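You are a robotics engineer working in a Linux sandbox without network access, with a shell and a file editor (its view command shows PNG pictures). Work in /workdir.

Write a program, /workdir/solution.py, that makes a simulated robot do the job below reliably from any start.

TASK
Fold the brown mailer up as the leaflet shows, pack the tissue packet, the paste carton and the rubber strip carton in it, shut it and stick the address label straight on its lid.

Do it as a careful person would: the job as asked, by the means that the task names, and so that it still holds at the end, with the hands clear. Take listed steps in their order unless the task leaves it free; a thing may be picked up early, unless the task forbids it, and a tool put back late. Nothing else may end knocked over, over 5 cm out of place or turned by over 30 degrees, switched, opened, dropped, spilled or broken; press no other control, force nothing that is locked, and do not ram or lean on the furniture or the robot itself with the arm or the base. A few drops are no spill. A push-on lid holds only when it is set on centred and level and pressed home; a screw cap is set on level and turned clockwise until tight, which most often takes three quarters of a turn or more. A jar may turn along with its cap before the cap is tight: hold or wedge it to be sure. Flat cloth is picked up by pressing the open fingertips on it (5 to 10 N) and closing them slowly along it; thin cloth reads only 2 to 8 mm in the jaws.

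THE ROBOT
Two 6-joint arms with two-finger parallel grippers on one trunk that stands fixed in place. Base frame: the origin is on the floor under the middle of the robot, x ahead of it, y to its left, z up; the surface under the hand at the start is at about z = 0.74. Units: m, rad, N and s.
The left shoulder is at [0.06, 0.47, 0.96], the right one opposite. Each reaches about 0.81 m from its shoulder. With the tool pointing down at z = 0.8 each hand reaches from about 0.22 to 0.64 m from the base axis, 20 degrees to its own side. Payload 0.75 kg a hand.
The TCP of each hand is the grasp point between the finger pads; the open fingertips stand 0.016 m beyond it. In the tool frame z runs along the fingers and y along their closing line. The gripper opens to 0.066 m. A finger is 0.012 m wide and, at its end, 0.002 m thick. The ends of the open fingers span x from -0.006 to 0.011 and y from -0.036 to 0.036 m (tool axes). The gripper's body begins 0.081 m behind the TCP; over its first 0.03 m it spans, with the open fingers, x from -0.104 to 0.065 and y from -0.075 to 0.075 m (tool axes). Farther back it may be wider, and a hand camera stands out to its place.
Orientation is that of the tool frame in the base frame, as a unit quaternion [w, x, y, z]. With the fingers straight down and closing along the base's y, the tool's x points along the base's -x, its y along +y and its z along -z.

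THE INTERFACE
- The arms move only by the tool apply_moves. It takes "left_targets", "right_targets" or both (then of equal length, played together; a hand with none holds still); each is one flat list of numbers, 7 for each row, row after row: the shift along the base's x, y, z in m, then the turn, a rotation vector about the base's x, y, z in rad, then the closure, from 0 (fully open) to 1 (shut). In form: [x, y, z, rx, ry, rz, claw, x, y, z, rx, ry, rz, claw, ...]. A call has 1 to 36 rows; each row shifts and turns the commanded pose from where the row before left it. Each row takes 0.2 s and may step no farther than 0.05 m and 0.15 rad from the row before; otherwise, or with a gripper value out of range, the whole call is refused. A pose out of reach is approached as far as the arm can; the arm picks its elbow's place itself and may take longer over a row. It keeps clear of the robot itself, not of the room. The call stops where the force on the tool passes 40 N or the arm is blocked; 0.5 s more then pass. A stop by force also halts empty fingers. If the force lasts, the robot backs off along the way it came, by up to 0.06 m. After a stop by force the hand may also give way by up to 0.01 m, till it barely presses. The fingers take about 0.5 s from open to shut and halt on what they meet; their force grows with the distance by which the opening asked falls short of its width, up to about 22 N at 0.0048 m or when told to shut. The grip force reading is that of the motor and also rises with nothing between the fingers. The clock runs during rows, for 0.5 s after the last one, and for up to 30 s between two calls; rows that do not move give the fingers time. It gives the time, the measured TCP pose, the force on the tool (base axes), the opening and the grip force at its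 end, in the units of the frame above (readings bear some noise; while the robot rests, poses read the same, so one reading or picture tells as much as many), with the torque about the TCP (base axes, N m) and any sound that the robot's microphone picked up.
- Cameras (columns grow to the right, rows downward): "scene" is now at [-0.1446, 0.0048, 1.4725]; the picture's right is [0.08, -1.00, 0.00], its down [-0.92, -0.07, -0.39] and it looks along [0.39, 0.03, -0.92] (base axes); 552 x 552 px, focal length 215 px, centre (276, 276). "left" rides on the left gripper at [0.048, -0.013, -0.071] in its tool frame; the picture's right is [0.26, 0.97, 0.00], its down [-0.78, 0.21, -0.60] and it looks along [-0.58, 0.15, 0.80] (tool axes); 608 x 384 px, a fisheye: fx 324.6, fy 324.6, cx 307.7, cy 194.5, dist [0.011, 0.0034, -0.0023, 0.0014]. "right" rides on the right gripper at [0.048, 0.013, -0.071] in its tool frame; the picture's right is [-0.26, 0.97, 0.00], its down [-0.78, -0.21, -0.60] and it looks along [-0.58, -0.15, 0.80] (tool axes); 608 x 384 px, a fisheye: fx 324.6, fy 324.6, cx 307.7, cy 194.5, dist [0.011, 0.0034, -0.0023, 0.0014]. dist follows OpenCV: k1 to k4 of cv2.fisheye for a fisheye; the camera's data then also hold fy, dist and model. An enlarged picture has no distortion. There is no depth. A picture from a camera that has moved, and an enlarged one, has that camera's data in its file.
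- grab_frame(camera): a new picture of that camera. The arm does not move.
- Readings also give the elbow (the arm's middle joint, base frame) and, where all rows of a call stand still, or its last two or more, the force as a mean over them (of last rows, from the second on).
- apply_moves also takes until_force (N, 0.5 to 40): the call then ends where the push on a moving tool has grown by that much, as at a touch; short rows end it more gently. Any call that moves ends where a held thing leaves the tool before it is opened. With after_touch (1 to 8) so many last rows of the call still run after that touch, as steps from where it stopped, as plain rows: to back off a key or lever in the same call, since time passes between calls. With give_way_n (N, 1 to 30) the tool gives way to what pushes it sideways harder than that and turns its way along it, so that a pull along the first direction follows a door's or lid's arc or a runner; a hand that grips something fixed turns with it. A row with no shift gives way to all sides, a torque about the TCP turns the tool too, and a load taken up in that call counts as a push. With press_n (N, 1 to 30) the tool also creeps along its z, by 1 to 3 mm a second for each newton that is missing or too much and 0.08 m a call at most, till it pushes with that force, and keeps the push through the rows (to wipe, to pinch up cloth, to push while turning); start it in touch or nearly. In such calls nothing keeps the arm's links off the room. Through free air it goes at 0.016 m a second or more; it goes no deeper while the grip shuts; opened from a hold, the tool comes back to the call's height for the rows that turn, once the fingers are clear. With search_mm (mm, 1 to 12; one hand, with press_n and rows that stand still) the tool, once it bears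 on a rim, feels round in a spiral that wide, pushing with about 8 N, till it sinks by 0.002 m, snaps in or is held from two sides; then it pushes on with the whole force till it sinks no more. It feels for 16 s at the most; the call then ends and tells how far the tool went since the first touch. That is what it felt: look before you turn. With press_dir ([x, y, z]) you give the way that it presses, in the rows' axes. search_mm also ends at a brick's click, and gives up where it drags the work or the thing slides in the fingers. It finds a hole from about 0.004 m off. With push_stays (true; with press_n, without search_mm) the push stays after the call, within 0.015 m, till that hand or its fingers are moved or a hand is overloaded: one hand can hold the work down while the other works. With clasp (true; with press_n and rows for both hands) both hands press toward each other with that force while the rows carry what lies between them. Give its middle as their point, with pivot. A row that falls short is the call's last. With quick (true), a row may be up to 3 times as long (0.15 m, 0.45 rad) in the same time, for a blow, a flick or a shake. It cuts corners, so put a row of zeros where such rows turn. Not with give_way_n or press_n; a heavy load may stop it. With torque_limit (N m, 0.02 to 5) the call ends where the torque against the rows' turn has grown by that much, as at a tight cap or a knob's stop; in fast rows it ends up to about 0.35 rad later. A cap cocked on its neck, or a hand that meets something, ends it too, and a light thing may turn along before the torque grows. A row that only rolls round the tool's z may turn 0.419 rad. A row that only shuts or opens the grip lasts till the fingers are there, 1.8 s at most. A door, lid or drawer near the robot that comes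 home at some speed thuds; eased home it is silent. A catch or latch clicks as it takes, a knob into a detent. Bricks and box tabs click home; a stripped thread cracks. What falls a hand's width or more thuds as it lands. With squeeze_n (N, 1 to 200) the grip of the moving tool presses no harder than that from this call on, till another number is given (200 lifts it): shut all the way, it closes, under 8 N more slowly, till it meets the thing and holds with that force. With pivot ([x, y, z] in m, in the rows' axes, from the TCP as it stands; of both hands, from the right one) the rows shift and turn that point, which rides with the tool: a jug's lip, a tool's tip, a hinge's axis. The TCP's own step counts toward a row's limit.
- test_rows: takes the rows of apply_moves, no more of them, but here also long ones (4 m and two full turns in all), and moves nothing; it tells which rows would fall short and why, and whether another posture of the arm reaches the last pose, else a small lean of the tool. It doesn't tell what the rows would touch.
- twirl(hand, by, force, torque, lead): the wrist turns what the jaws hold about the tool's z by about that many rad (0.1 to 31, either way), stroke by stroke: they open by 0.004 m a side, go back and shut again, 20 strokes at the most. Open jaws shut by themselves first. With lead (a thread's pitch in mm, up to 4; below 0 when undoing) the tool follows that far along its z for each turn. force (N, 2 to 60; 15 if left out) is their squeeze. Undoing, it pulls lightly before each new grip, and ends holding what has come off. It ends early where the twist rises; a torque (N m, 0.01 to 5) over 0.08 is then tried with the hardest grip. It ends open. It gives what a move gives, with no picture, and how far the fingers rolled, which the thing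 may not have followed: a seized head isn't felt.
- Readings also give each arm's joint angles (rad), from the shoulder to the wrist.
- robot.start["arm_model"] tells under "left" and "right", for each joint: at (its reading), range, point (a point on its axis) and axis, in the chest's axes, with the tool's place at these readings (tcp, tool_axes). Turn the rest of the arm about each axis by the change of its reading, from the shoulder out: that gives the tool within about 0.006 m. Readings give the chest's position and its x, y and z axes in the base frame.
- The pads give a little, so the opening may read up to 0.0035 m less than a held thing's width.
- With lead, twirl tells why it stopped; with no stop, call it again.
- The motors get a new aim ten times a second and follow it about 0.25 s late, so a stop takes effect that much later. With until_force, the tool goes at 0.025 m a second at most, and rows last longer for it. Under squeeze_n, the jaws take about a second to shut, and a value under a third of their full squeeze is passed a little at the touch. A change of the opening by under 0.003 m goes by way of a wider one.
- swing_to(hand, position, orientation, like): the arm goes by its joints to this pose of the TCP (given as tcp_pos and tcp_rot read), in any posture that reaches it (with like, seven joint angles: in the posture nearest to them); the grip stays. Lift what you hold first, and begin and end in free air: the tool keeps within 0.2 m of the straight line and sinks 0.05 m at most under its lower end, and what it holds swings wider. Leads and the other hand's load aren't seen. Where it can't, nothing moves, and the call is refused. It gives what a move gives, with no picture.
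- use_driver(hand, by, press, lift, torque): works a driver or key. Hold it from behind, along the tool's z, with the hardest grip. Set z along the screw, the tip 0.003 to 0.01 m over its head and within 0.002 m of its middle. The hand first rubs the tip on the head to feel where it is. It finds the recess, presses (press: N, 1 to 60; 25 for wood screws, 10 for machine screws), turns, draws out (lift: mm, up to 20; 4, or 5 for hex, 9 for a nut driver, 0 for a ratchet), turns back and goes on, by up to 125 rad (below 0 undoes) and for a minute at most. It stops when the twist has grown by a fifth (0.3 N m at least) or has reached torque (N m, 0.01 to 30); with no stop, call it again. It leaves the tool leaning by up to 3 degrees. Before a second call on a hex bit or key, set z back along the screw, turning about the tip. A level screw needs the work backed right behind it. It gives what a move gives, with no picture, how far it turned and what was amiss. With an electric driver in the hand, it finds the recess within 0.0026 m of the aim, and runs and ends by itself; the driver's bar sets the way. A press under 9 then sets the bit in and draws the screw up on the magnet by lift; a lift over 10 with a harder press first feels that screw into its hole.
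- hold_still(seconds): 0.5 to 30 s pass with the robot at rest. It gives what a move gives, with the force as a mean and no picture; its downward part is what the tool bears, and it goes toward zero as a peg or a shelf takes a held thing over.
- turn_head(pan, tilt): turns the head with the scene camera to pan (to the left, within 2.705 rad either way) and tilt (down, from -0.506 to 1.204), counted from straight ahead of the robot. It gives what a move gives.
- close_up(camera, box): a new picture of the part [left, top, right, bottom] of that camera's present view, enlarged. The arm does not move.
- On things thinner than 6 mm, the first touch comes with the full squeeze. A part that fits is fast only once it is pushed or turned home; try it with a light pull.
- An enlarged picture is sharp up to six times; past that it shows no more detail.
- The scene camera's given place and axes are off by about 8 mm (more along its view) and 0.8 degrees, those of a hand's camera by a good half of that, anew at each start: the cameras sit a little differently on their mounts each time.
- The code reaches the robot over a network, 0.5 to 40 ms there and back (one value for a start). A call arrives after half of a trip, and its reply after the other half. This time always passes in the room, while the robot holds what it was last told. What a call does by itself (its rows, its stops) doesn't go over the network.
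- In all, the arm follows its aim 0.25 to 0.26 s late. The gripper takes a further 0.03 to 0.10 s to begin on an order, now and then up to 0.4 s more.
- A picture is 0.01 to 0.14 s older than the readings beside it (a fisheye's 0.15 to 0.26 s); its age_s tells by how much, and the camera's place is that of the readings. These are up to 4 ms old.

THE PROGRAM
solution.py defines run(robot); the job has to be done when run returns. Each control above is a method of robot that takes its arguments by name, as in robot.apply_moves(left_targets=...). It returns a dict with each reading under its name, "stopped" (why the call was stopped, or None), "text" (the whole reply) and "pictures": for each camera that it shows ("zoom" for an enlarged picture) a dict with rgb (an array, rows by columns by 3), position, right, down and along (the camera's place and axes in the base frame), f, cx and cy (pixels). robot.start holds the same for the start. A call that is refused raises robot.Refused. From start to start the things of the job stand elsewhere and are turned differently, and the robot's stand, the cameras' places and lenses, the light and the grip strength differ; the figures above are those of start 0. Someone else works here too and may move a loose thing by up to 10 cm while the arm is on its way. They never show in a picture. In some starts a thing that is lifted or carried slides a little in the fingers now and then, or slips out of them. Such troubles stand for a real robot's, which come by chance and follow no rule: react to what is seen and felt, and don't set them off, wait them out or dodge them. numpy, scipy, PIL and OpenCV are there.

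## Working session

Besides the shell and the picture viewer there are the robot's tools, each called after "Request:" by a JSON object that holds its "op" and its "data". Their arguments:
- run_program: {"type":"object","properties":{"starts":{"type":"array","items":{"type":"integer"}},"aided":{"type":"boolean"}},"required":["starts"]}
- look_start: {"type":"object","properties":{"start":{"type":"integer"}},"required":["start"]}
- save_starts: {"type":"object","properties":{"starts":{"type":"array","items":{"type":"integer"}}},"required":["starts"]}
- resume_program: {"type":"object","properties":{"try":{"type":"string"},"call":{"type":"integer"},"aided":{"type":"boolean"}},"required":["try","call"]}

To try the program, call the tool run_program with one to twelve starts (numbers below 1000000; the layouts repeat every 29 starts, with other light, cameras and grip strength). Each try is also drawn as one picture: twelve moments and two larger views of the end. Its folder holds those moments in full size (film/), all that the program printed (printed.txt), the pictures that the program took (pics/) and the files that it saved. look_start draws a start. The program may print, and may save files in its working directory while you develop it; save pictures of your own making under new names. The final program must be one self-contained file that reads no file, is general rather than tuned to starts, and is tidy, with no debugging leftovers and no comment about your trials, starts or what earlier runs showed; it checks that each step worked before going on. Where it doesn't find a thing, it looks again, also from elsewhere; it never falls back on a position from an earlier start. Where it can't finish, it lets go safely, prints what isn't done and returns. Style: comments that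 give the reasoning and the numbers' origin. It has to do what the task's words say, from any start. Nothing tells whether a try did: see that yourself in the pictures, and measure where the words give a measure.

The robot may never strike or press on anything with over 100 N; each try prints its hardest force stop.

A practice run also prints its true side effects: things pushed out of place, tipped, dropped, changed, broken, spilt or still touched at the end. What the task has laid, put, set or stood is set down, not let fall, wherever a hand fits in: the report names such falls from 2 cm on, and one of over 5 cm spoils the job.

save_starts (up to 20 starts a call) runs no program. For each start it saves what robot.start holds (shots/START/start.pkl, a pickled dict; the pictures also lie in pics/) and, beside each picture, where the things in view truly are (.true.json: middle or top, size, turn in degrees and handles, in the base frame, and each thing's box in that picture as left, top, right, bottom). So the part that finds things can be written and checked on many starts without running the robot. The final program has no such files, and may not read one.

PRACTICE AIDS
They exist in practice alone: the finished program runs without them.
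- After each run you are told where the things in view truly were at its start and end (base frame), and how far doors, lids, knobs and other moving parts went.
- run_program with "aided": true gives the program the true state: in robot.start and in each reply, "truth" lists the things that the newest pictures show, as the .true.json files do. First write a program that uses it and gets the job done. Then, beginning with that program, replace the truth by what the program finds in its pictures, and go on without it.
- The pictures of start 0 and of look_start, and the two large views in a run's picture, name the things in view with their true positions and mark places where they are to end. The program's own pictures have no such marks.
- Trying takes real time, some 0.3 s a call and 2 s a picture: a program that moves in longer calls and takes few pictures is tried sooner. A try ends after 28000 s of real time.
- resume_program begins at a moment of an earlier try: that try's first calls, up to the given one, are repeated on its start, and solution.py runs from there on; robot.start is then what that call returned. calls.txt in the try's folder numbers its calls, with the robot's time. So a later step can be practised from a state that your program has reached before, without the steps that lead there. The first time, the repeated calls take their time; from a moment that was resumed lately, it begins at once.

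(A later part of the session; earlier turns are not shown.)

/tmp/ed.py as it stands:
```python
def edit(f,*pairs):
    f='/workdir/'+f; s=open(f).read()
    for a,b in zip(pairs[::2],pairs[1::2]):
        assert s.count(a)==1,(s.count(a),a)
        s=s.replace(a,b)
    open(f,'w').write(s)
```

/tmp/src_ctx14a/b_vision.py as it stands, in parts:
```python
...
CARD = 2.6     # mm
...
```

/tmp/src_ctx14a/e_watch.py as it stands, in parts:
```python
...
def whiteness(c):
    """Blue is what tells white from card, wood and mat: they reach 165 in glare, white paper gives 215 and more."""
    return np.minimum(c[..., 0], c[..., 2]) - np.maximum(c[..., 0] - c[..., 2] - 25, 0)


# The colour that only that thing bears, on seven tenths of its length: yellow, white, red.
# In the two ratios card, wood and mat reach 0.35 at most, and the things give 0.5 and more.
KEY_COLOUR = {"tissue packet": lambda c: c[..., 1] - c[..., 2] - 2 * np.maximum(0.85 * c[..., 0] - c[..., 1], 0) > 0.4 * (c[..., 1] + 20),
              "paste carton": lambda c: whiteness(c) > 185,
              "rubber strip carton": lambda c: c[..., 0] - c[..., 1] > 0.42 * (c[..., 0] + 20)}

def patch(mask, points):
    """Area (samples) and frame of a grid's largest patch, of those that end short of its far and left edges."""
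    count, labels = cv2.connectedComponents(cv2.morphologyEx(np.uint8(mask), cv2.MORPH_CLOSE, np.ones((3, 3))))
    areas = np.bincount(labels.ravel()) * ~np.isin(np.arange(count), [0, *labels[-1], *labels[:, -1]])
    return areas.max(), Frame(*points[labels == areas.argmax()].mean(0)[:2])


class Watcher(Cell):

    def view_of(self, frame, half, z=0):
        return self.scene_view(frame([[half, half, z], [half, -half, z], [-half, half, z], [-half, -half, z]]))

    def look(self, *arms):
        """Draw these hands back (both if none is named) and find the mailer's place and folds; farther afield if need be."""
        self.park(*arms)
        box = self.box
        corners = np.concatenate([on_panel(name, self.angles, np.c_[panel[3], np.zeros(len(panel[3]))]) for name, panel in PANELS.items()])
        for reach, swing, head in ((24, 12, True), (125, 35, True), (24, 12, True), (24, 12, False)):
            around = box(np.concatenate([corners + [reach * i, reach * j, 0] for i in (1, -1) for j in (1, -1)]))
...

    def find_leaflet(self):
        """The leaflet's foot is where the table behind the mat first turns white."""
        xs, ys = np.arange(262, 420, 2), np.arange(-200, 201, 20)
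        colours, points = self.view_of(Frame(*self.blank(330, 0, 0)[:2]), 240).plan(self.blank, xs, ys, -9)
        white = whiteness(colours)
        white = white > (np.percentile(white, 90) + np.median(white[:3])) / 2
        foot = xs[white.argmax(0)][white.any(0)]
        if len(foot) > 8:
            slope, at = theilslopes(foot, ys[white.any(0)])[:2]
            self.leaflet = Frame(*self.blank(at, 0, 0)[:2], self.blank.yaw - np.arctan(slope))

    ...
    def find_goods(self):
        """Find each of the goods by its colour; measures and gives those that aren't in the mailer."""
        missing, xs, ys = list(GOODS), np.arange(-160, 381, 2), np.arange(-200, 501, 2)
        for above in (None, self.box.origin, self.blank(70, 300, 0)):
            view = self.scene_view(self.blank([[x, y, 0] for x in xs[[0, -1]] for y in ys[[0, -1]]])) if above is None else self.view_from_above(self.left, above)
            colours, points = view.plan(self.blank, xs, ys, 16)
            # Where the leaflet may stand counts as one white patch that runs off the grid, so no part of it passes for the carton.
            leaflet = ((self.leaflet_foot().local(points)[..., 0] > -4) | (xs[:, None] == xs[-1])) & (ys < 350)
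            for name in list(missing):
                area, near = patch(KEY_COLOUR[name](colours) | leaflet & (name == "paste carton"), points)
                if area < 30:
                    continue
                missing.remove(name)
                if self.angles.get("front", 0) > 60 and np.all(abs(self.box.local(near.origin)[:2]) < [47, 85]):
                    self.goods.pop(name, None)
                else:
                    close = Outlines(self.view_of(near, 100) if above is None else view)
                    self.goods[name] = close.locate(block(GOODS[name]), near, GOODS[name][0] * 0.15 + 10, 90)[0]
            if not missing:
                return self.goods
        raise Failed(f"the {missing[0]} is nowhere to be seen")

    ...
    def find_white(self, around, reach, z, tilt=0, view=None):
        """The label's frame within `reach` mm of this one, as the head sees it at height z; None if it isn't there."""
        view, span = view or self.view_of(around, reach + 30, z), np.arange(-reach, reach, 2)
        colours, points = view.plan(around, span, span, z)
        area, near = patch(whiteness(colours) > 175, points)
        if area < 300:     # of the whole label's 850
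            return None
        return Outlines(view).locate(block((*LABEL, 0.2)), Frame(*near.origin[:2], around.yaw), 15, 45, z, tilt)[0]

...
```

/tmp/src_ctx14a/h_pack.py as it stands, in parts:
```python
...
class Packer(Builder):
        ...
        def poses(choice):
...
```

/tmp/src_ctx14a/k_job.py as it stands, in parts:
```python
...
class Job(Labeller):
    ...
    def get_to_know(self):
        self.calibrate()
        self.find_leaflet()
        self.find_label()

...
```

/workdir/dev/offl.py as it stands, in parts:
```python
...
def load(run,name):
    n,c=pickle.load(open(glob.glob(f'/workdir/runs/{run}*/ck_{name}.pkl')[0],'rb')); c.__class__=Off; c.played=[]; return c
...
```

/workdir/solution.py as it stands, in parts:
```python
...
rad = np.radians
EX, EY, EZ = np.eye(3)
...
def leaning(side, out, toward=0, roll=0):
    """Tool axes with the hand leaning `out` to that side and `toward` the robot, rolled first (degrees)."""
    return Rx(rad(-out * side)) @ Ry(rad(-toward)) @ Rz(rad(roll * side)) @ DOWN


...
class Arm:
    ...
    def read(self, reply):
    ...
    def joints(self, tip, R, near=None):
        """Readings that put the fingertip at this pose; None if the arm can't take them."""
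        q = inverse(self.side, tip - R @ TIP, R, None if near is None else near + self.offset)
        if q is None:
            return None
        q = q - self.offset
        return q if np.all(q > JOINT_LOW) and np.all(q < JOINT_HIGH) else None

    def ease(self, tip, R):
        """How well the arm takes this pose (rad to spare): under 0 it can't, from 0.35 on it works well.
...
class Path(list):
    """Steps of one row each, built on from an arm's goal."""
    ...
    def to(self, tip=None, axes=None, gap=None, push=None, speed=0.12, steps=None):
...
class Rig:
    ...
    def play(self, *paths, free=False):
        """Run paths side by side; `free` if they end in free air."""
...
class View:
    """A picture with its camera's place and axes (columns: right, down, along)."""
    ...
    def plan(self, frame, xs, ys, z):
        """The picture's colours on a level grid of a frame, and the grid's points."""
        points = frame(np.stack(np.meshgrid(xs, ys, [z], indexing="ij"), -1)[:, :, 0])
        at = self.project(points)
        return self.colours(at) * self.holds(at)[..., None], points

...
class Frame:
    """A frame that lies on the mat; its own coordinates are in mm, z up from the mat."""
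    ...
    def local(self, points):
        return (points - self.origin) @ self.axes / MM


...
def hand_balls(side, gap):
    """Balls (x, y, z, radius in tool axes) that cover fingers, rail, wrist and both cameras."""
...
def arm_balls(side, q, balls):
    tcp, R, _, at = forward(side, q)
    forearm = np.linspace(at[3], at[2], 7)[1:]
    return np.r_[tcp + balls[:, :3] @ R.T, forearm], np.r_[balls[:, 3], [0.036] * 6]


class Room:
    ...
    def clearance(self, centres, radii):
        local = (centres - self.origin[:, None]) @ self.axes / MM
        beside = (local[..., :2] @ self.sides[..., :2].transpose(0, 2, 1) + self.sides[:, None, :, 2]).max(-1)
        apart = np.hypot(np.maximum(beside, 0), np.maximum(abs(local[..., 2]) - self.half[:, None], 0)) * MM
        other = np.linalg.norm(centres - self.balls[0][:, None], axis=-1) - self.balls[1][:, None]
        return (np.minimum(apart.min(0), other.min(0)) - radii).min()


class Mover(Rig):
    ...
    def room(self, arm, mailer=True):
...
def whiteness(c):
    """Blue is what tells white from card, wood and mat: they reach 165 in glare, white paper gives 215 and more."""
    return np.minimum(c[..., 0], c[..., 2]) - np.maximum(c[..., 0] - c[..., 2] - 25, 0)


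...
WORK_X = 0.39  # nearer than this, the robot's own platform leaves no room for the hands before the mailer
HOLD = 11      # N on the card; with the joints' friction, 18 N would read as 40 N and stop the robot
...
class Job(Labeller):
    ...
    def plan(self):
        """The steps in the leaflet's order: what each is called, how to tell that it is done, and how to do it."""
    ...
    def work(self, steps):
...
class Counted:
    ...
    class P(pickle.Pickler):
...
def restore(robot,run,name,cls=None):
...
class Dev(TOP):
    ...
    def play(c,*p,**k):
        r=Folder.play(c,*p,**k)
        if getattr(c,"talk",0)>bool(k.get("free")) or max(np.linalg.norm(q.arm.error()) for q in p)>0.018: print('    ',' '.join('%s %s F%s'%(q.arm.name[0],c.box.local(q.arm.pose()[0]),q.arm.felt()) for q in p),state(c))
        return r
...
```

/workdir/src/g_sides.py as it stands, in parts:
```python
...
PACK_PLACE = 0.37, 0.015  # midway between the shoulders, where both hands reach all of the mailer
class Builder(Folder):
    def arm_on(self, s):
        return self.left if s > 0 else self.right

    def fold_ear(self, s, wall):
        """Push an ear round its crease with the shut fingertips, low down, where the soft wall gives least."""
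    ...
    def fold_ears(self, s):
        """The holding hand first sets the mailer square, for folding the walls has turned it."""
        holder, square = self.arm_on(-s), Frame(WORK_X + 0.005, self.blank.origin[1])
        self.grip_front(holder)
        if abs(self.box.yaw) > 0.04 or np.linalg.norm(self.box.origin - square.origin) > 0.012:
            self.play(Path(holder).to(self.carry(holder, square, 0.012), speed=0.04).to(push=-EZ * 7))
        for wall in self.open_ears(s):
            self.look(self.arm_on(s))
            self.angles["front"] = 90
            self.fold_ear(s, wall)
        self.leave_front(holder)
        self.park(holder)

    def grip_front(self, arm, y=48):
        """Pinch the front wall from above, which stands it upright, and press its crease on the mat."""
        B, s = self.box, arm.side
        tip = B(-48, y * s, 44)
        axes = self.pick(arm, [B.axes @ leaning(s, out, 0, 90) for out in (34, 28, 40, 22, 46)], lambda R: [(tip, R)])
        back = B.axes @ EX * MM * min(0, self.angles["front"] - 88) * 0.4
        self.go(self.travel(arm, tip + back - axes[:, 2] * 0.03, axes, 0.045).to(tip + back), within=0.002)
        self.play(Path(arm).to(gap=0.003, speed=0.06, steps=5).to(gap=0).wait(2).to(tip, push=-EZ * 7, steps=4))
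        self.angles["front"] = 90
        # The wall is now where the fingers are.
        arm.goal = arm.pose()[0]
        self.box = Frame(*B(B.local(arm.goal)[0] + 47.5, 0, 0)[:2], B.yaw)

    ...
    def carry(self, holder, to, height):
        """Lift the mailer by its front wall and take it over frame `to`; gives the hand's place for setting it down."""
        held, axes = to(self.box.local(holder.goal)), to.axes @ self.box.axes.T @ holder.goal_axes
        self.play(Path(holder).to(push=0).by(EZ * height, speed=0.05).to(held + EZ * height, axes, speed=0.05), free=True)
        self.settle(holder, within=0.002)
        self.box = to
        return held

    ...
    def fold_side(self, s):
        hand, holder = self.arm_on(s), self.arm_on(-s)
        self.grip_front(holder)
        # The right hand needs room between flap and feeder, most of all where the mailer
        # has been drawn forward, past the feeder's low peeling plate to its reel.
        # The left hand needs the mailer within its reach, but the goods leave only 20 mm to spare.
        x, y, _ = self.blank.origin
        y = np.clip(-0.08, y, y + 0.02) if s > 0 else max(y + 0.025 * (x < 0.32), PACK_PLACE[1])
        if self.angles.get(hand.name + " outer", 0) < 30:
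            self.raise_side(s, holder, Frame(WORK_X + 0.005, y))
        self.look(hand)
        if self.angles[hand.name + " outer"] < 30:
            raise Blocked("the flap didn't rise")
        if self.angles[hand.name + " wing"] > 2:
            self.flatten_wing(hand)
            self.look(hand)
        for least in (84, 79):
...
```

View /tmp/g32.png

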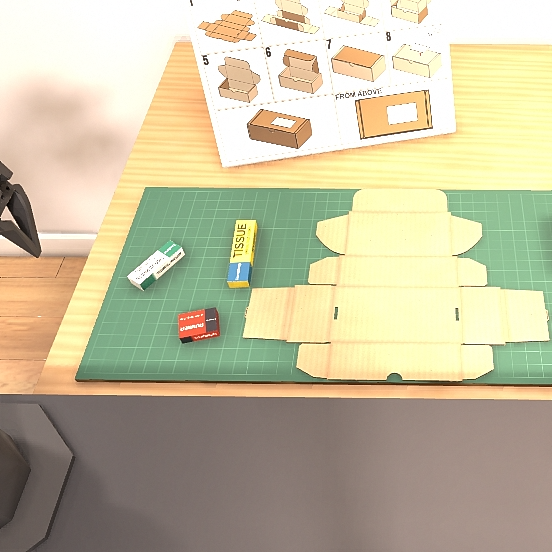

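```bash
cd /workdir; cat dev/gtest.py | head -40; ls shots | wc -l; cat > /tmp/wt.py <<'E'
import pickle,glob,builtins,numpy as np,cv2
G={'__name__':'sol'}; exec(open('/workdir/solution.py').read(),G); globals().update({k:v for k,v in G.items() if not k.startswith('__')})
xs, ys = np.arange(-160, 381, 2), np.arange(-200, 501, 2)
for d in sorted(glob.glob('/workdir/runs/09[456]_*/')):
    fs=sorted(glob.glob(d+'d_*_goods.pkl')); o=d.split('/')[-2]
    for f in (fs[0],fs[-1]):
        L=pickle.load(open(f,'rb')); v=dict(L['view']); v['rgb']=cv2.imdecode(v['png'],1); v=View(v)
        B=Frame(*L['blank']); col,pts=v.plan(B,xs,ys,16); w=whiteness(col); t=L['truth']['paste carton']
        F=Frame(*(np.array(t['centre'][:2])+L['off']),rad(t['yaw'])); loc=F.local(pts)
        near=np.hypot(loc[...,0],loc[...,1])<55
        X=Frame(*L['box']).local(pts); card=(abs(X[...,0])<40)&(abs(X[...,1])<80)&~near
        rest=~near&(xs[:,None]<250)&(ys<420)
        k=lambda m,n:np.sort(w[m])[-n]
        o+=' | card %3.0f rest30 %3.0f carton60 %3.0f 150 %3.0f'%(np.median(w[card]),k(rest,30),k(near,60),k(near,150))
    print(o)
E
python /tmp/wt.py
```

```text
exec(open('/workdir/dev/vtest.py').read().split("if __name__")[0])
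import json
def truth(lay):
    T={}
    for f in glob.glob(f'/workdir/shots/{lay}/pics/*.true.json'):
        d=json.load(open(f))
        for t in (d if isinstance(d,list) else d['things']): T[t['name']]=t
    return T
class G(Job):
    def __init__(c): pass
    def scene_view(c,p): return c.v
    def view_from_above(c,*a): raise Failed('above')
for run in sorted(glob.glob('runs/09[14]_start*')+glob.glob('runs/087_start*')):
    fs=sorted(glob.glob(run+'/d_*_goods.pkl')); o=[]
    cks=sorted(glob.glob(run+'/ck_aside.pkl')+glob.glob(run+'/ck_back.pkl'))
    import builtins; builtins._G=globals()
    lf=pickle.load(open(cks[0],'rb'))[1].leaflet if cks else None
    for f in fs:
        d,v=vload(f); c=G(); c.v=v; c.blank=Frame(*d['blank']); c.box=Frame(*d['box']); c.angles=d['angles']; c.goods={}; c.leaflet=lf; c.left=None
        try: g=c.find_goods()
        except Failed as e: o.append(f[-13:-10]+str(e)); continue
        if set(g)!=set(d['goods']): o.append(f[-13:-10]+str([k[0] for k in g])+str([k[0] for k in d['goods']]))
        o+=[f[-13:-10]+k[0]+'%.0f'%(np.linalg.norm(g[k].origin[:2]-d['goods'][k][:2])/MM) for k in g if k in d['goods'] and np.linalg.norm(g[k].origin[:2]-d['goods'][k][:2])>0.008]
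    print(run[5:],len(fs),None if lf is None else (c.blank.local(lf.origin)[0].round(),round(np.degrees(lf.yaw-c.blank.yaw))),*o,flush=True)
29
094_start10 | card  41 rest30 136 carton60 216 150 208 | card  25 rest30 113 carton60 214 150 185
094_start14 | card  42 rest30 135 carton60 234 150 223 | card   8 rest30 116 carton60 242 150 230
094_start16 | card  76 rest30 159 carton60 251 150 239 | card  76 rest30 159 carton60 251 150 240
094_start2 | card  83 rest30 161 carton60 251 150 243 | card  83 rest30 161 carton60 251 150 243
094_start20 | card  62 rest30 140 carton60 240 150 228 | card  25 rest30 111 carton60 244 150 232
094_start23 | card 108 rest30 143 carton60 249 150 239 | card  48 rest30 125 carton60 251 150 241
094_start26 | card  44 rest30 117 carton60 215 150 206 | card  21 rest30  98 carton60 218 150 204
094_start30 | card  48 rest30 128 carton60 226 150 216 | card   9 rest30 110 carton60 222 150 205
094_start4 | card  51 rest30 135 carton60 233 150 222 | card  24 rest30 105 carton60 229 150 213
094_start40 | card 113 rest30 138 carton60 232 150 222 | card  63 rest30 132 carton60 235 150 229
094_start44 | card  67 rest30 135 carton60 246 150 237 | card  31 rest30 113 carton60 247 150 237
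094_start6 | card 100 rest30 145 carton60 253 150 240 | card  52 rest30 127 carton60 252 150 241
095_start12 | card  91 rest30 144 carton60 250 150 237 | card  38 rest30 116 carton60 249 150 239
095_start13 | card  58 rest30 109 carton60 214 150 206 | card  57 rest30 120 carton60 214 150 206
095_start16 | card  76 rest30 156 carton60 249 150 236 | card  28 rest30 119 carton60 247 150 232
095_start19 | card 126 rest30 169 carton60 254 150 247 | card  60 rest30 153 carton60 251 150 244
095_start2 | card  83 rest30 148 carton60 251 150 242 | card  37 rest30 122 carton60 249 150 237
095_start21 | card  90 rest30 131 carton60 252 150 239 | card  41 rest30 112 carton60 251 150 236
095_start22 | card  77 rest30 143 carton60 238 150 229 | card  33 rest30 132 carton60 244 150 228
095_start24 | card  88 rest30 143 carton60 247 150 236 | card  39 rest30 120 carton60 249 150 242
095_start25 | card  60 rest30 158 carton60 245 150 236 | card  31 rest30 138 carton60 238 150 218
095_start29 | card  36 rest30 115 carton60 215 150 205 | card  36 rest30 115 carton60 215 150 204
095_start47 | card 105 rest30 154 carton60 252 150 246 | card  59 rest30 145 carton60 252 150 245
095_start9 | card 110 rest30 142 carton60 239 150 230 | card 110 rest30 142 carton60 240 150 229
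096_start0 | card  38 rest30 128 carton60 227 150 219 | card  14 rest30 105 carton60 223 150 193
096_start13 | card  58 rest30 121 carton60 214 150 206 | card  27 rest30  99 carton60 211 150 200
096_start21 | card  91 rest30 133 carton60 252 150 240 | card  45 rest30 112 carton60 251 150 238
096_start27 | card  71 rest30 140 carton60 242 150 231 | card  37 rest30 129 carton60 234 150 215
096_start28 | card  96 rest30 142 carton60 251 150 244 | card  50 rest30 115 carton60 250 150 235
096_start29 | card  36 rest30 126 carton60 216 150 205 | card  37 rest30 125 carton60 215 150 203
096_start32 | card 167 rest30 216 carton60 253 150 249 | card 167 rest30 213 carton60 253 150 249
096_start34 | card  43 rest30 127 carton60 199 150 192 | card  22 rest30 102 carton60 219 150 189
096_start36 | card  75 rest30 140 carton60 246 150 236 | card  32 rest30 104 carton60 247 150 238
096_start37 | card  79 rest30 141 carton60 239 150 228 | card  34 rest30 105 carton60 236 150 217
096_start46 | card  55 rest30 129 carton60 223 150 215 | card  35 rest30 114 carton60 229 150 214
096_start9 | card 112 rest30 145 carton60 239 150 230 | card  31 rest30 130 carton60 239 150 233
```

```bash
cd /workdir; ls runs/096_start29/ | head -50 | tr '\n' ' '; sed -n 160,172p runs/096_start29/calls.txt | cut -c1-160; ls runs/096_start29/pics | sed -n 1,200p | tr '\n' ' ' | cut -c1-1500
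```

```text
calls.txt ck_aside.pkl ck_back.pkl ck_walls.pkl d_038_white.pkl d_040_look.pkl d_044_goods.pkl d_046_spot.pkl d_061_look.pkl d_065_goods.pkl d_090_look.pkl d_110_look.pkl d_125_look.pkl d_149_look.pkl d_160_look.pkl d_171_look.pkl d_182_look.pkl d_189_look.pkl d_200_look.pkl d_207_look.pkl d_217_look.pkl d_229_look.pkl d_238_look.pkl d_252_look.pkl d_263_look.pkl d_273_look.pkl d_279_look.pkl d_292_look.pkl d_299_look.pkl d_310_look.pkl film film.png pics printed.txt solution.py 160 374.8 s grab_frame
161 380.4 s apply_moves
162 381.7 s apply_moves
163 383.1 s apply_moves
164 390.8 s apply_moves
165 393.5 s apply_moves
166 399.0 s hold_still
167 402.2 s apply_moves
168 403.5 s apply_moves
169 407.8 s apply_moves
170 407.9 s close_up
171 412.6 s grab_frame
172 417.8 s apply_moves
000_left.json 000_left.png 000_right.json 000_right.png 000_scene.json 000_scene.png 004_scene.json 004_scene.png 005_zoom.json 005_zoom.png 006_zoom.json 006_zoom.png 008_left.json 008_left.png 009_right.json 009_right.png 012_left.json 012_left.png 013_right.json 013_right.png 015_left.json 015_left.png 016_right.json 016_right.png 019_left.json 019_left.png 020_right.json 020_right.png 023_left.json 023_left.png 024_right.json 024_right.png 026_left.json 026_left.png 027_right.json 027_right.png 030_left.json 030_left.png 031_right.json 031_right.png 033_left.json 033_left.png 034_right.json 034_right.png 039_scene.json 039_scene.png 040_zoom.json 040_zoom.png 041_zoom.json 041_zoom.png 042_zoom.json 042_zoom.png 043_zoom.json 043_zoom.png 044_zoom.json 044_zoom.png 045_zoom.json 045_zoom.png 046_scene.json 046_scene.png 047_zoom.json 047_zoom.png 048_zoom.json 048_zoom.png 049_zoom.json 049_zoom.png 050_zoom.json 050_zoom.png 052_left.json 052_left.png 070_zoom.json 070_zoom.png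 071_scene.json 071_scene.png 072_zoom.json 072_zoom.png 073_zoom.json 073_zoom.png 074_zoom.json 074_zoom.png 075_zoom.json 075_zoom.png 106_zoom.json 106_zoom.png 107_scene.json 107_scene.png 131_zoom.json 131_zoom.png 132_scene.json 132_scene.png 149_zoom.json 149_zoom.png 150_scene.json 150_scene.png 177_zoom.json 177_zoom.png 178_scene.json 178_scene.png 189_zoom.json 189_zoom.png 190_scene.json 190_scene.png 201_zoom.json 201_zoom.png 202_scene.json 202_scene.png 213_zoom.json 213_zoom.png 21
```

```bash
cd /workdir; cat > /tmp/e15.py <<'E'
exec(open('/tmp/ed.py').read())
edit('src/e_watch.py',
'''    """Blue is what tells white from card, wood and mat: they reach 165 in glare, white paper gives 215 and more."""''',
'''    """Blue is what tells white from card, wood and mat."""''',
'''# The colour that only that thing bears, on seven tenths of its length: yellow, white, red.
''','''# The colour that only that thing bears, on seven tenths of its length: yellow and red; the paste carton's is white.
''',
'''              "paste carton": lambda c: whiteness(c) > 185,
''','',
'''class Watcher(Cell):

''','''class Watcher(Cell):
    white = 185    # the whiteness from which on a thing counts as white

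''',
'''    def find_leaflet(self):
''','''    def judge_light(self):
        """From dim to bright light the card's whiteness goes from 35 to 170, its glare's from 130 to 215, and paper's from 195 to 250."""
        span = np.arange(-40, 41, 2)
        card = np.median(whiteness(self.view_of(self.blank, 100).plan(self.blank, span, 2 * span, CARD)[0]))
        self.white = min(152 + 0.47 * card, 240)

    def find_leaflet(self):
''',
'''                area, near = patch(KEY_COLOUR[name](colours) | leaflet & (name == "paste carton"), points)
''','''                area, near = patch(KEY_COLOUR[name](colours) if name in KEY_COLOUR else (whiteness(colours) > self.white) | leaflet, points)
''',
'''patch(whiteness(colours) > 175, points)''','''patch(whiteness(colours) > self.white - 5, points)''')
edit('src/k_job.py','''        self.find_leaflet()
''','''        self.judge_light()
        self.find_leaflet()
''')
E
python /tmp/e15.py; python - <<'E'
import pickle,glob,cv2,numpy as np
ims=[cv2.resize(cv2.imdecode(pickle.load(open(f'/workdir/runs/096_start29/d_{n}_look.pkl','rb'))['view']['png'],1),(500,500)) for n in (171,182,207,217)]
cv2.imwrite('/tmp/m.png',np.vstack([np.hstack(ims[:2]),np.hstack(ims[2:])])[...,::-1])
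E
```

```text
(no output)
```

View /tmp/m.png

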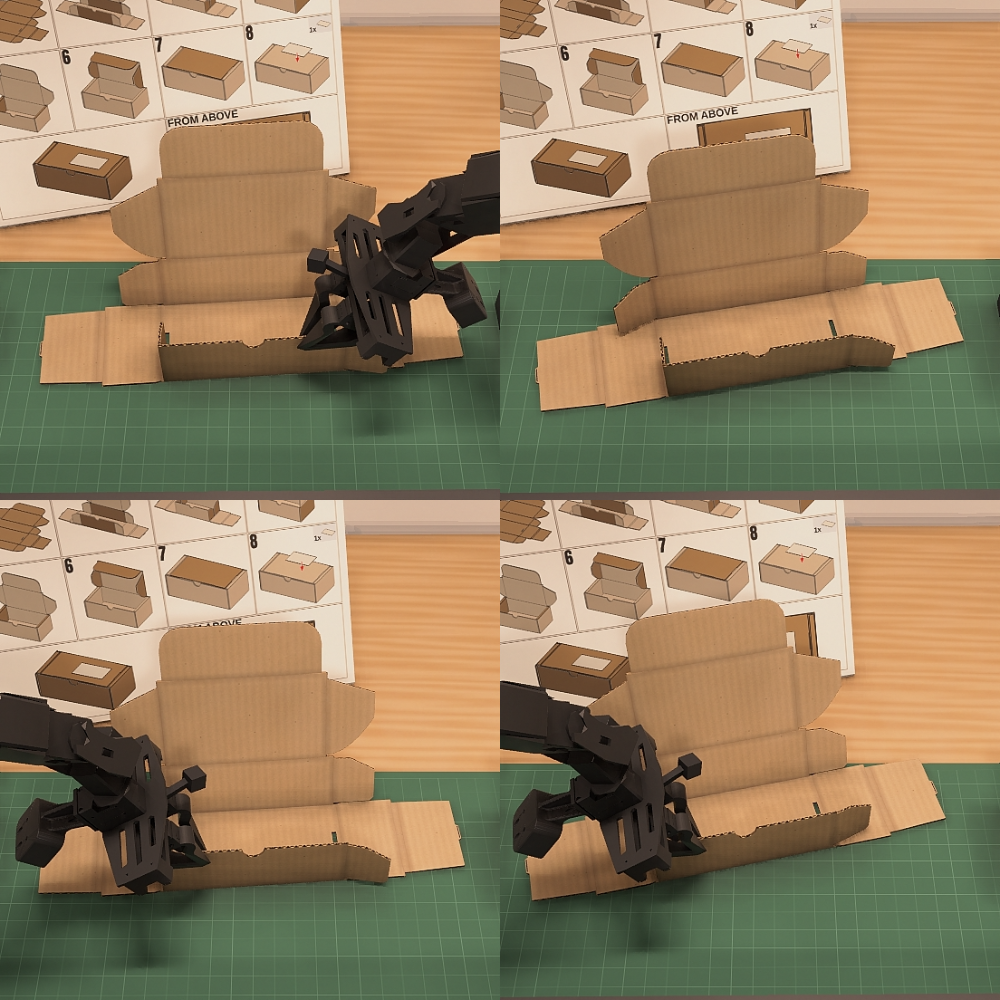

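```bash
cd /workdir; cat > /tmp/e16.py <<'E'
exec(open('/tmp/ed.py').read())
edit('src/g_sides.py',
'''        """The holding hand first sets the mailer square, for folding the walls has turned it."""
        holder, square = self.arm_on(-s), Frame(WORK_X + 0.005, self.blank.origin[1])
        self.grip_front(holder)
        if abs(self.box.yaw) > 0.04 or np.linalg.norm(self.box.origin - square.origin) > 0.012:
            self.play(Path(holder).to(self.carry(holder, square, 0.012), speed=0.04).to(push=-EZ * 7))
''','''        """The holding hand first sets the mailer square, for folding the walls has turned it.

        Only the mat's friction keeps it from turning about the grip, so that hand presses hard, right beside the thumb notch.
        """
        holder, square = self.arm_on(-s), Frame(WORK_X + 0.005, self.blank.origin[1] + self.off_feeder() * (s < 0))
        self.grip_front(holder, (24, 36, 48))
        if abs(self.box.yaw) > 0.04 or np.linalg.norm(self.box.origin - square.origin) > 0.012:
            self.play(Path(holder).to(self.carry(holder, square, 0.012), speed=0.04))
        self.play(Path(holder).to(push=-EZ * HOLD))
''',
'''    def grip_front(self, arm, y=48):
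''','''    def off_feeder(self):
        """The right hand needs this much more room where the mailer has been drawn forward, past the feeder's low plate to its reel."""
        return 0.025 * (self.blank.origin[0] < 0.32)

    def grip_front(self, arm, ys=(48,)):
''',
'''        tip = B(-48, y * s, 44)
        axes = self.pick(arm, [B.axes @ leaning(s, out, 0, 90) for out in (34, 28, 40, 22, 46)], lambda R: [(tip, R)])
''','''        tip, axes = self.pick(arm, [(B(-48, y * s, 44), B.axes @ leaning(s, out, 0, 90)) for y in ys for out in (34, 28, 40, 22, 46)],
                              lambda pose: [pose])
''',
'''        # The right hand needs room between flap and feeder, most of all where the mailer
        # has been drawn forward, past the feeder's low peeling plate to its reel.
        # The left hand needs the mailer within its reach, but the goods leave only 20 mm to spare.
        x, y, _ = self.blank.origin
        y = np.clip(-0.08, y, y + 0.02) if s > 0 else max(y + 0.025 * (x < 0.32), PACK_PLACE[1])
''','''        # The right hand needs room between flap and feeder.
        # The left hand needs the mailer within its reach, but the goods leave only 20 mm to spare.
        y = self.blank.origin[1]
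        y = np.clip(-0.08, y, y + 0.02) if s > 0 else max(y + self.off_feeder(), PACK_PLACE[1])
''')
E
python /tmp/e16.py; cat > dev/e1.py <<'E'
def run(robot):
    c=restore(robot,'096_start29','walls',Aided); c.robot.strict=False
    c.work(c.plan()[4:8])
E
./build.sh dev/e1.py; sed -n 1,40p src/h_pack.py; cat > /tmp/ear.py <<'E'
import pickle,builtins,glob,numpy as np
G={'__name__':'sol'}; exec(open('/workdir/solution.py').read(),G); builtins._G=G; globals().update({k:v for k,v in G.items() if not k.startswith('__')})
for f in sorted(glob.glob('/workdir/runs/09[456]_*/ck_walls.pkl')):
    n,c=pickle.load(open(f,'rb')); o=f.split('/')[-2]+' %.3f %.3f'%tuple(c.blank.origin[:2])
    if not any(k in f for k in('096_start29','start14','start44','start16','096_start46','096_start36','start10','096_start27','096_start13','start47')): continue
    for s in (1,-1):
        c.box=B=Frame(WORK_X+0.005,c.blank.origin[1]+c.off_feeder()*(s<0)); h=c.arm_on(-s); w=c.arm_on(s); q0=h.q.copy()
        ch=[(y,out) for y in (24,36,48) for out in (34,28,40,22,46)]; P=lambda k:(B(-48,k[0]*h.side,44),B.axes@leaning(h.side,k[1],0,90))
        k=c.pick(h,ch,lambda k:[P(k)]); h.q=h.joints(*P(k)); h.gap=0; o+=' | hold %s e%.2f'%(k,h.ease(*P(k)))
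        for wall in('front','back'):
            pk=c.pick
            class S(Exception): pass
            def pick(arm,chs,poses):
                global o
                r=pk(arm,chs,poses); room=c.room(arm,False)
                ps=[p[:2] for p in poses(r)]; ps.append((ps[0][0]-ps[0][1][:,2]*0.035,ps[0][1]))
                o+=' %s cl%.0f'%(r,1e3*min(room.clearance(*arm_balls(arm.side,arm.joints(*p)+arm.offset,hand_balls(arm.side,0)[10:])) for p in ps)); raise S
            c.pick=pick
            try: c.fold_ear(s,wall)
            except S: pass
            del c.pick
        h.q=q0
    print(o)
E
python /tmp/ear.py
```

```text
# ---------------------------------------------------------------- packing

# name: its place in the mailer (x, y in mm), whether the jaws span its length, and how far the hand
# leans toward the robot there to fit between front wall and lid. The places leave 6 mm between the
# goods and to where wings and tuck come down.
PLACES = {"tissue packet": ((27, 0), False, 26),
          "paste carton": ((-4, 28), False, 13),
          "rubber strip carton": ((-16, -45), True, 5)}
# The fingertips' height on each (mm); those on the last one must stay above its neighbour.
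GRIP_Z = {"tissue packet": 6, "paste carton": 6, "rubber strip carton": 9}
CLEAR_Y = 255  # mm left of the blank's middle: the side flap's 214, and room for a finger at its end


class Packer(Builder):

    def room_for_fingers(self, name, axes, gap):
        """How far (mm) the open fingers stay from the other goods when they take this one."""
        at = self.goods[name]
        fingers = at.origin + np.array([axes @ [x * MM, s * (gap / 2 + 0.008), 0] for s in (1, -1) for x in (-9, 9)])
        return min([30] + [apart(other, frame, fingers).min() for other, frame in self.goods.items() if other != name])

    def plan_move(self, name, places):
        """Hand poses to take a thing and set it down at the first of the (frame, tilt, height, lengthwise) that suits."""
        at, size = self.goods[name], GOODS[name]

        def poses(choice):
            (to, tilt, height, lengthwise), half, turned, lean, cant = choice
            # Jaws that come down canted roll the thing square to their pads, so they set it down level.
            grasp = Rz(rad(90 * lengthwise + half)) @ Ry(rad(lean)) @ Rx(rad(cant)) @ DOWN
            # In the mailer the hand has no room to lean across its length; a thing that was taken so is put in tilted.
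            there = tilt @ to.axes @ Rz(rad(turned + 90 * lengthwise + half)) @ Ry(rad(0 if height and lengthwise else lean)) @ DOWN
            low = GRIP_Z[name] + corner_drop(grasp) + abs(cant) * size[1 - lengthwise] / 130
            # It goes in along the hand's own slant, which keeps its rail off the tuck's edge.
            down, slant = to(0, 0, height or low + 0.5), tilt @ EZ * (0.08 if height else 0.044)
            # The camera sees the whole thing from 30 mm to its own side.
            return [(at(0, 0, 65) + at.axes @ grasp[:, 0] * 0.03, at.axes @ grasp), (at(0, 0, low), at.axes @ grasp),
                    (down + slant, there), (down, there)]

094_start10 0.343 0.081 | hold (24, 34) e0.55 (42, 32, 0) cl21 (42, 32, 0) cl23 | hold (24, 34) e0.57 (42, 32, 0) cl21 (42, 27, 0) cl13
094_start14 0.393 -0.121 | hold (24, 34) e0.53 (42, 32, 0) cl20 (42, 27, 0) cl13 | hold (24, 34) e0.57 (42, 32, 0) cl20 (42, 32, 0) cl12
094_start44 0.383 -0.111 | hold (24, 34) e0.51 (42, 32, 0) cl20 (42, 27, 0) cl13 | hold (24, 34) e0.60 (50, 32, 0) cl20 (42, 32, 0) cl9
095_start16 0.385 -0.101 | hold (24, 34) e0.51 (42, 32, 0) cl20 (42, 27, 0) cl13 | hold (24, 34) e0.60 (42, 32, 0) cl20 (42, 32, 0) cl9
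095_start47 0.296 0.024 | hold (24, 34) e0.49 (42, 32, 0) cl21 (42, 32, 0) cl23 | hold (24, 34) e0.50 (42, 32, 0) cl21 (42, 27, 0) cl13
096_start13 0.343 -0.031 | hold (24, 34) e0.49 (42, 32, 0) cl21 (42, 27, 0) cl13 | hold (24, 34) e0.56 (42, 32, 0) cl21 (42, 32, 0) cl11
096_start27 0.398 0.073 | hold (24, 34) e0.59 (42, 32, 0) cl20 (42, 32, 0) cl23 | hold (24, 34) e0.57 (42, 32, 0) cl20 (42, 27, 0) cl9
096_start29 0.242 0.017 | hold (24, 34) e0.54 (42, 32, 0) cl20 (42, 32, 0) cl23 | hold (24, 34) e0.47 (42, 32, 0) cl20 (42, 27, 0) cl14
096_start36 0.285 -0.014 | hold (24, 34) e0.51 (42, 32, 0) cl20 (42, 27, 0) cl13 | hold (24, 34) e0.52 (42, 32, 0) cl20 (42, 32, 0) cl21
096_start46 0.292 -0.070 | hold (24, 34) e0.53 (42, 32, 0) cl20 (42, 27, 0) cl13 | hold (24, 34) e0.51 (42, 32, 0) cl20 (42, 32, 0) cl23
```

Request:
{"op": "resume_program", "data": {"try": "096_start29", "call": 150, "aided": true}}

```text
start 29: the program ran to its end; ended at 816 s after 135 calls; force stops 0; side effects: none; picture: runs/097_start29/film.png
truly, at the start (base frame, m): brown mailer middle [0.244, 0.014, 0.75], turned -90.0 degrees; tissue packet middle [0.465, 0.354, 0.757], turned -59.0 degrees; brown mailer inside top [0.248, 0.014, 0.752], turned -90.0 degrees; paste carton middle [0.433, 0.242, 0.758], turned 9.0 degrees; rubber strip carton middle [0.368, 0.419, 0.757], turned 106.0 degrees; address label middle [0.314, -0.306, 0.824], turned -90.0 degrees; brown mailer back wall middle [0.32, 0.014, 0.75], turned to -0.0 degrees (shut 90.0, open 0.0); brown mailer lid middle [0.395, 0.013, 0.75], turned to -0.0 degrees (shut 90.0, open 0.0); packing board middle [0.316, 0.014, 0.744], turned -90.0 degrees; brown mailer right lid wing middle [0.394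, -0.09, 0.75], turned to 0.0 degrees (shut 90.0, open 0.0); brown mailer right back ear middle [0.318, -0.097, 0.75], turned to 0.0 degrees (shut 90.0, open 0.0); brown mailer tuck flap middle [0.466, 0.013, 0.75], turned to -0.0 degrees (shut 90.0, open 0.0); brown mailer left lid wing middle [0.396, 0.116, 0.75], turned to 0.0 degrees (shut 90.0, open 0.0); brown mailer left back ear middle [0.319, 0.124, 0.75], turned to 0.0 degrees (shut 90.0, open 0.0); brown mailer right outer wall middle [0.243, -0.108, 0.75], turned to 0.0 degrees (shut 90.0, open 0.0); brown mailer right wall top middle [0.243, -0.141, 0.75], turned to -0.0 degrees (shut 90.0, open 0.0)
truly, at the end (base frame, m): brown mailer middle [0.373, 0.009, 0.75], turned -91.0 degrees; tissue packet middle [0.465, 0.354, 0.757], turned -59.0 degrees; brown mailer inside top [0.377, 0.009, 0.752], turned -91.0 degrees; paste carton middle [0.393, 0.295, 0.758], turned 0.0 degrees; rubber strip carton middle [0.369, 0.419, 0.757], turned 106.0 degrees; address label middle [0.315, -0.306, 0.824], turned -90.0 degrees; label feeder middle [0.375, -0.307, 0.786], turned -90.0 degrees; bare wing panel middle [0.29, -0.595, 0.753], turned 90.0 degrees; bare tail panel middle [0.29, -0.67, 0.753], turned -90.0 degrees; ring weight middle [0.42, -0.61, 0.75], turned -90.0 degrees; ring weight middle [0.485, -0.61, 0.75], turned -90.0 degrees; ring weight middle [0.42, -0.675, 0.75], turned -90.0 degrees; brown mailer left lid wing middle [0.423, 0.111, 0.854], turned to -3.3 degrees (shut 90.0, open 0.0); bare wing panel middle [0.29, -0.75, 0.753], turned -90.0 degrees; brown mailer left wall top middle [0.376, 0.099, 0.809], turned to 79.7 degrees (shut 90.0, open 0.0); ring weight middle [0.485, -0.675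, 0.75], turned -90.0 degrees
truly, parts that move: brown mailer back wall turns from 90 (shut) to 0 (open) degrees: -0 at the start, -0 to 140 on the way, 91.1 at the end; brown mailer lid turns from 90 (shut) to 0 (open) degrees: -0 at the start, -0.7 to 6.2 on the way, 0.1 at the end; brown mailer right lid wing turns from 90 (shut) to 0 (open) degrees: 0 at the start, -2.9 to 0.5 on the way, -1.3 at the end; brown mailer right back ear turns from 90 (shut) to 0 (open) degrees: 0 at the start, -1.9 to 158.5 on the way, 89.4 at the end; brown mailer tuck flap turns from 90 (shut) to 0 (open) degrees: -0 at the start, -0 to 1.5 on the way, 1.4 at the end; brown mailer left lid wing turns from 90 (shut) to 0 (open) degrees: 0 at the start, -3.5 to 56.9 on the way, -3.3 at the end; brown mailer left back ear turns from 90 (shut) to 0 (open) degrees: 0 at the start, -8 to 151.8 on the way, 89.9 at the end; brown mailer right outer wall turns from 90 (shut) to 0 (open) degrees: 0 at the start, 0 to 90.5 on the way, 89.6 at the end
 L159 F=96 (386 15 3)  
 L169 lfe=86 (387 16 4)  
 L180 F=90 B=61 lbe=88 lw=29 (387 17 6) d[-3.1 2.1]1.3 
 L189  (390 42 5)  
 L198 rfe=92 (391 43 5)  
 L209 rbe=93 (393 45 6)  
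<ears 211> L226 B=66 lfe=83/91 rfe=96 ro=49 (396 45 0) d[-2.2 2.8]1.3 q0.66
 L231 B=59 lfe=83/91 (397 44 0) d[-2.2 2.1]1.2 q0.66
 L237 B=80 lfe=83/91 lw=0 (395 43 -1) d[-2.7 2.3]0.4 
 (click 243) L248 lfe=96 ro=89 (397 42 0)  
<left 250> L262 lo=48 ro=95 (395 16 0)  q0.64
 L268 B=88 Lid=7/1 ro=89 (394 17 0) d[-3.1 2.3]1.2 q0.66
 (click 276) L283 lo=89 (369 14 -1)  
<right 285>The mailer is folded, packed, shut and labelled.
```

```bash
cd /workdir; cp -r src /tmp/src_ctx14b; ./build.sh; cat build.sh; wc solution.py; head -30 solution.py | cut -c1-150; grep -n -i "print(\|open(\|pickle\|truth\|trial[s ]\|start [0-9]\|runs\|debug\|TODO" solution.py | cut -c1-170; python - <<'E'
import ast,re
s=open('/workdir/solution.py').read(); t=ast.parse(s)
names=[n.name for n in ast.walk(t) if isinstance(n,(ast.FunctionDef,ast.ClassDef))]+[x.id for n in t.body if isinstance(n,ast.Assign) for tg in n.targets for x in ast.walk(tg) if isinstance(x,ast.Name)]
print('unused',[n for n in set(names) if len(re.findall(r'\b'+n+r'\b',s))<2], 'longest',max(map(len,s.split('\n'))))
E
```

```text
#!/bin/bash
# ./build.sh [dev script]  -> solution.py
cd /workdir
if [ -n "$1" ]; then cat src/*.py dev/harness.py "$1" > solution.py; else cat src/*.py > solution.py; fi
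python3 -m py_compile solution.py
  2210  15564 118491 solution.py
import re
from contextlib import suppress
from functools import partial

import numpy as np
import cv2
from scipy.ndimage import map_coordinates
from scipy.spatial.transform import Rotation
from scipy.stats import theilslopes

MM = 1e-3
rad = np.radians
EX, EY, EZ = np.eye(3)


class Failed(Exception):
    """A step that could not be done; the text says which."""


class Blocked(Failed):
    """A hand met something; the step may be tried again after a new look."""


def Rx(a):
    c, s = np.cos(a), np.sin(a)
    return np.array([[1, 0, 0], [0, c, -s], [0, s, c]])


def Ry(a):
    c, s = np.cos(a), np.sin(a)
256:        """A lead that lasts from pose to pose is in truth an error of the aim; book half of it there."""
655:def footprint(name, frame):
852:            trials = [{name: a} for a in np.arange(least, most, 200 / levers.get(part, 52))]
854:                trials += [{name: a, side + " top": b, side + " inner": c} for a in range(0, 97, 4) for b in (0, 40, 85) for c in (0, 30, 60, 90)]
856:                trials += [{name: a, "tuck": b} for a in range(24, 91, 2) for b in (55, 65, 75, 85, 100)]
857:            angles = max([angles] + [{**angles, **trial} for trial in trials], key=merit)
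1260:            # Where the leaflet may stand counts as one white patch that runs off the grid, so no part of it passes for the carton.
1838:        return [name for name, at in goods.items() if self.blank.local(footprint(name, at))[:, 1].min() < CLEAR_Y]
1847:                    edge = footprint(name, to)
2188:                print(f"{what}: {mishap}")
2203:                print(f"Gave up: {reason}. Not done:", "; ".join(dict.fromkeys(what for what, _, _ in steps[k:])))
2205:        print("The mailer is folded, packed, shut and labelled.")
unused ['felt', '__call__'] longest 162
```

```bash
cd /workdir; cat src/j_label.py; sed -n 41,115p src/h_pack.py
```

```text
# ---------------------------------------------------------------- the label

LABEL_PLACE = 1.5, -20  # its middle on the lid, as the leaflet's view from above shows it
PINCH = -16, -30        # on its overhanging corner, clear of the feeder's peeling plate


class Labeller(Closer):

    def label_hand(self, frame, pitch):
        """Jaws one over the other, from the right and turned away from the plate; the label bends only along its length."""
        return frame.axes @ Rx(rad(-pitch)) @ side_on(-1, 16, 0) @ Rz(np.pi / 2)

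    def take_label(self):
        hand = self.right
        self.find_label()
        for _ in range(4):
            was = self.label
            self.go(self.travel(hand, was(PINCH[0] - 5, PINCH[1] - 40, LABEL_Z + 45), self.label_hand(was, 25), 0.05), within=0.002)
            self.spot_label()
            if np.linalg.norm(self.label.origin - was.origin) < 0.012:
                break
        tip, axes = self.label(*PINCH, LABEL_Z), self.label_hand(self.label, 10)
        self.go(Path(hand).to(tip - axes[:, 2] * 0.03, axes, 0.02))
        self.go(Path(hand).to(tip, speed=0.04))
        self.play(Path(hand).to(gap=0.003, steps=5).to(gap=0).wait(3))
        if hand.width > 0.002:
            raise Blocked("the fingers caught the feeder with the label")
        # Lifted by one end, it peels off with under 1 N.
        self.carried = "label"
        self.play(Path(hand).by(self.label.axes @ [0, 0.006, 0.026], speed=0.015).by(self.label.axes @ [-0.015, 0.005, 0.025], speed=0.04), free=True)

    def dab(self, y, stay=False):
        B, hand = self.box, self.left
        self.play(self.travel(hand, B(LABEL_PLACE[0], y, 72), B.axes @ leaning(1, 30), 0), free=True)
        self.settle(hand, within=0.002)
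        self.play(Path(hand).to(B(LABEL_PLACE[0], y, 60), speed=0.025).to(push=-EZ * 5).wait(4))
        if not stay:
            self.play(Path(hand).to(push=0).by(EZ * 0.012), free=True)

    def stick_label(self):
        """Lay the label on from its free end, hold it down, and slide the finger out from under its glue."""
        B, hand, (x, y) = self.box, self.right, LABEL_PLACE
        if self.carried != "label":
            self.take_label()
        # Held at 22 degrees it hangs at 27, its free end 6 mm short of where it will lie and 30 mm under the fingers.
        tip, axes = B(x + PINCH[0], y + PINCH[1] + 7, 103), self.label_hand(B, 22)
        self.go(self.travel(hand, tip, axes, carries=[[0, 0, z, 0.025] for z in (0.04, 0.07)]))
        hangs = self.find_white(Frame(*B(x, y, 0)[:2], B.yaw), 50, 94, rad(-27))
        if hangs is None:
            self.carried = None
            raise Blocked("the label isn't in the fingers")
        # Its sag makes a straight label look turned by 0.5 to 2.5 degrees clockwise.
        skew = hangs.yaw - B.yaw
        spin = Rz(np.clip(skew, rad(-2.5), rad(-0.5)) - skew)
        tip = B(x, y + 2, 0) + spin @ (hand.pose()[0] - hangs.origin)
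        self.go(Path(hand).to(tip, spin @ axes, speed=0.05))
        self.carried = None
        self.play(Path(hand).by(-EZ * 0.014, speed=0.02).by(B.axes @ [0, -0.004, -0.013], speed=0.015).by(B.axes @ [0, -0.002, -0.01], speed=0.015))
        for along in (31, 19, 7):
            self.dab(y + along)
        self.dab(y - 6, stay=True)
        self.play(Path(hand).by(EZ * 0.003, gap=0.008, steps=4).wait(2).by(B.axes @ [0, -0.015, 0.002], speed=0.015)
                  .by(B.axes @ [0, -0.03, 0.02]), free=True)
        self.play(Path(self.left).to(push=0).by(EZ * 0.012), free=True)
        self.park(hand)
        for along in (-19, -31):
            self.dab(y + along)

    def labelled(self):
        return self.carried is None and self.find_white(self.box, 70, LID_Z) is not None
        free = lambda lengthwise: self.room_for_fingers(name, at.axes @ Rz(rad(90 * lengthwise)), size[1 - lengthwise] * MM + 0.012) > 0
        # The steeper slants are only for a thing at the end of the arm's reach.
        for leans, cants in (((0, 15, -15, 26, -26), [0]), ((0, 15, -15, 26, -26, 38, -38), (0, 9, -9, 17, -17))):
            choice = self.pick(self.left, [(place, half, turned, lean, cant) for place in sorted(places, key=lambda place: not free(place[3]))
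                                           for cant in cants for lean in leans for half in (0, 180) for turned in (0, 180)], poses)
            if min(self.left.ease(*pose) for pose in poses(choice)) > 0.3:
                break
        return poses(choice), size[1 - choice[0][3]] * MM

    def move_thing(self, name, places):
        hand = self.left
        for _ in range(4):
            (view, grip, over, down), width = self.plan_move(name, places)
            self.go(self.travel(hand, *view, OPENING), within=0.003)
            # It may have been moved meanwhile; if only a little, the hand can go on from here.
            was = self.goods[name]
            self.spot(name)
            at = self.goods[name]
            if np.linalg.norm(at.origin - was.origin) < 0.012 and abs(wrap(at.yaw - was.yaw)) < 0.15:
                break
        else:
            raise Failed(f"the {name} doesn't stay in one place")
        tip, axes = at(was.local(grip[0])), at.axes @ was.axes.T @ grip[1]
        gap = min(OPENING, width + 0.01 + np.clip(self.room_for_fingers(name, axes, width + 0.01), 0, 7) * 2 * MM)
        self.go(Path(hand).to(tip + EZ * 0.02, axes, gap))
        self.go(Path(hand).to(tip, speed=0.05), within=0.0015)
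        self.play(Path(hand).to(gap=width - 0.002, steps=5).to(gap=width - 0.008).wait(2).by(EZ * 0.02, speed=0.05), free=True)
        self.carried = name
        self.check_grip(width)
        balls = [[*(TIP + axes.T @ at.axes @ [x * MM, 0, 0]), 0.016] for x in np.linspace(-0.4, 0.4, 5) * GOODS[name][0]]
        try:
            self.go(self.travel(hand, *over, carries=balls), within=0.0015)
            self.check_grip(width)
            self.go(Path(hand).to(*down, speed=0.05), within=0.002)
        except Failed:
            # Whatever is still in the fingers goes back to where it came from.
            self.check_grip(width)
            hand.let_be()
            self.play(Path(hand).to(over[0] if np.linalg.norm(hand.goal - down[0]) < 0.08 else hand.goal + EZ * 0.02, speed=0.06))
            self.play(self.travel(hand, tip + EZ * 0.03, axes, carries=balls).to(tip + EZ * MM, speed=0.04))
            raise
        self.carried = None
        self.play(Path(hand).to(gap=width + 0.004, steps=2).wait(4).to(over[0], speed=0.07), free=True)

    def check_grip(self, width):
        # The pads' give makes the opening read up to 3.5 mm less than the thing's width.
        if not width - 0.0055 < self.left.width < width + 0.004:
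            raise Blocked("it isn't in the fingers")

    def in_the_way(self, goods):
        return [name for name, at in goods.items() if self.blank.local(footprint(name, at))[:, 1].min() < CLEAR_Y]

    def set_aside(self):
        """Move a thing that lies where the flaps and hands must go to a free part of the mat."""
        name, spots = self.in_the_way(self.goods)[0], []
        for x in range(-80, 231, 15):
            for y in range(280, 411, 15):
                for yaw in (0, np.pi / 2):
                    to = Frame(*self.blank(x, y, 0)[:2], self.blank.yaw + yaw)
                    edge = footprint(name, to)
                    low, high = self.blank.local(edge).min(0), self.blank.local(edge).max(0)
                    if low[0] > -100 and high[0] < 245 and low[1] > CLEAR_Y + 8 and high[1] < 425 and to.origin[0] > 0.3:
                        room = min([32] + [apart(other, frame, edge).min() for other, frame in self.goods.items() if other != name])
                        spots.append((np.linalg.norm(to.origin - self.goods[name].origin) - room * 0.03, to))
        spots.sort(key=lambda spot: spot[0])
        self.move_thing(name, [(to, np.eye(3), 0, lengthwise) for _, to in spots[:12:3] for lengthwise in (False, True)[:1 + (GOODS[name][0] < 55)]])

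    def pack_next(self):
        if self.set_right():
            return
        name = min(self.goods, key=list(PLACES).index)
        B, (place, lengthwise, toward) = self.box, PLACES[name]
        tilt = B.axes @ Rx(rad(-8 * lengthwise)) @ Ry(rad(-toward)) @ B.axes.T
        # Any lower, the fingers' thick parts would meet the walls; the things sink the last 12 mm.
        self.move_thing(name, [(Frame(*B(*place, 0)[:2], B.yaw + np.pi / 2), tilt, 21 + 6 * lengthwise, lengthwise)])
```

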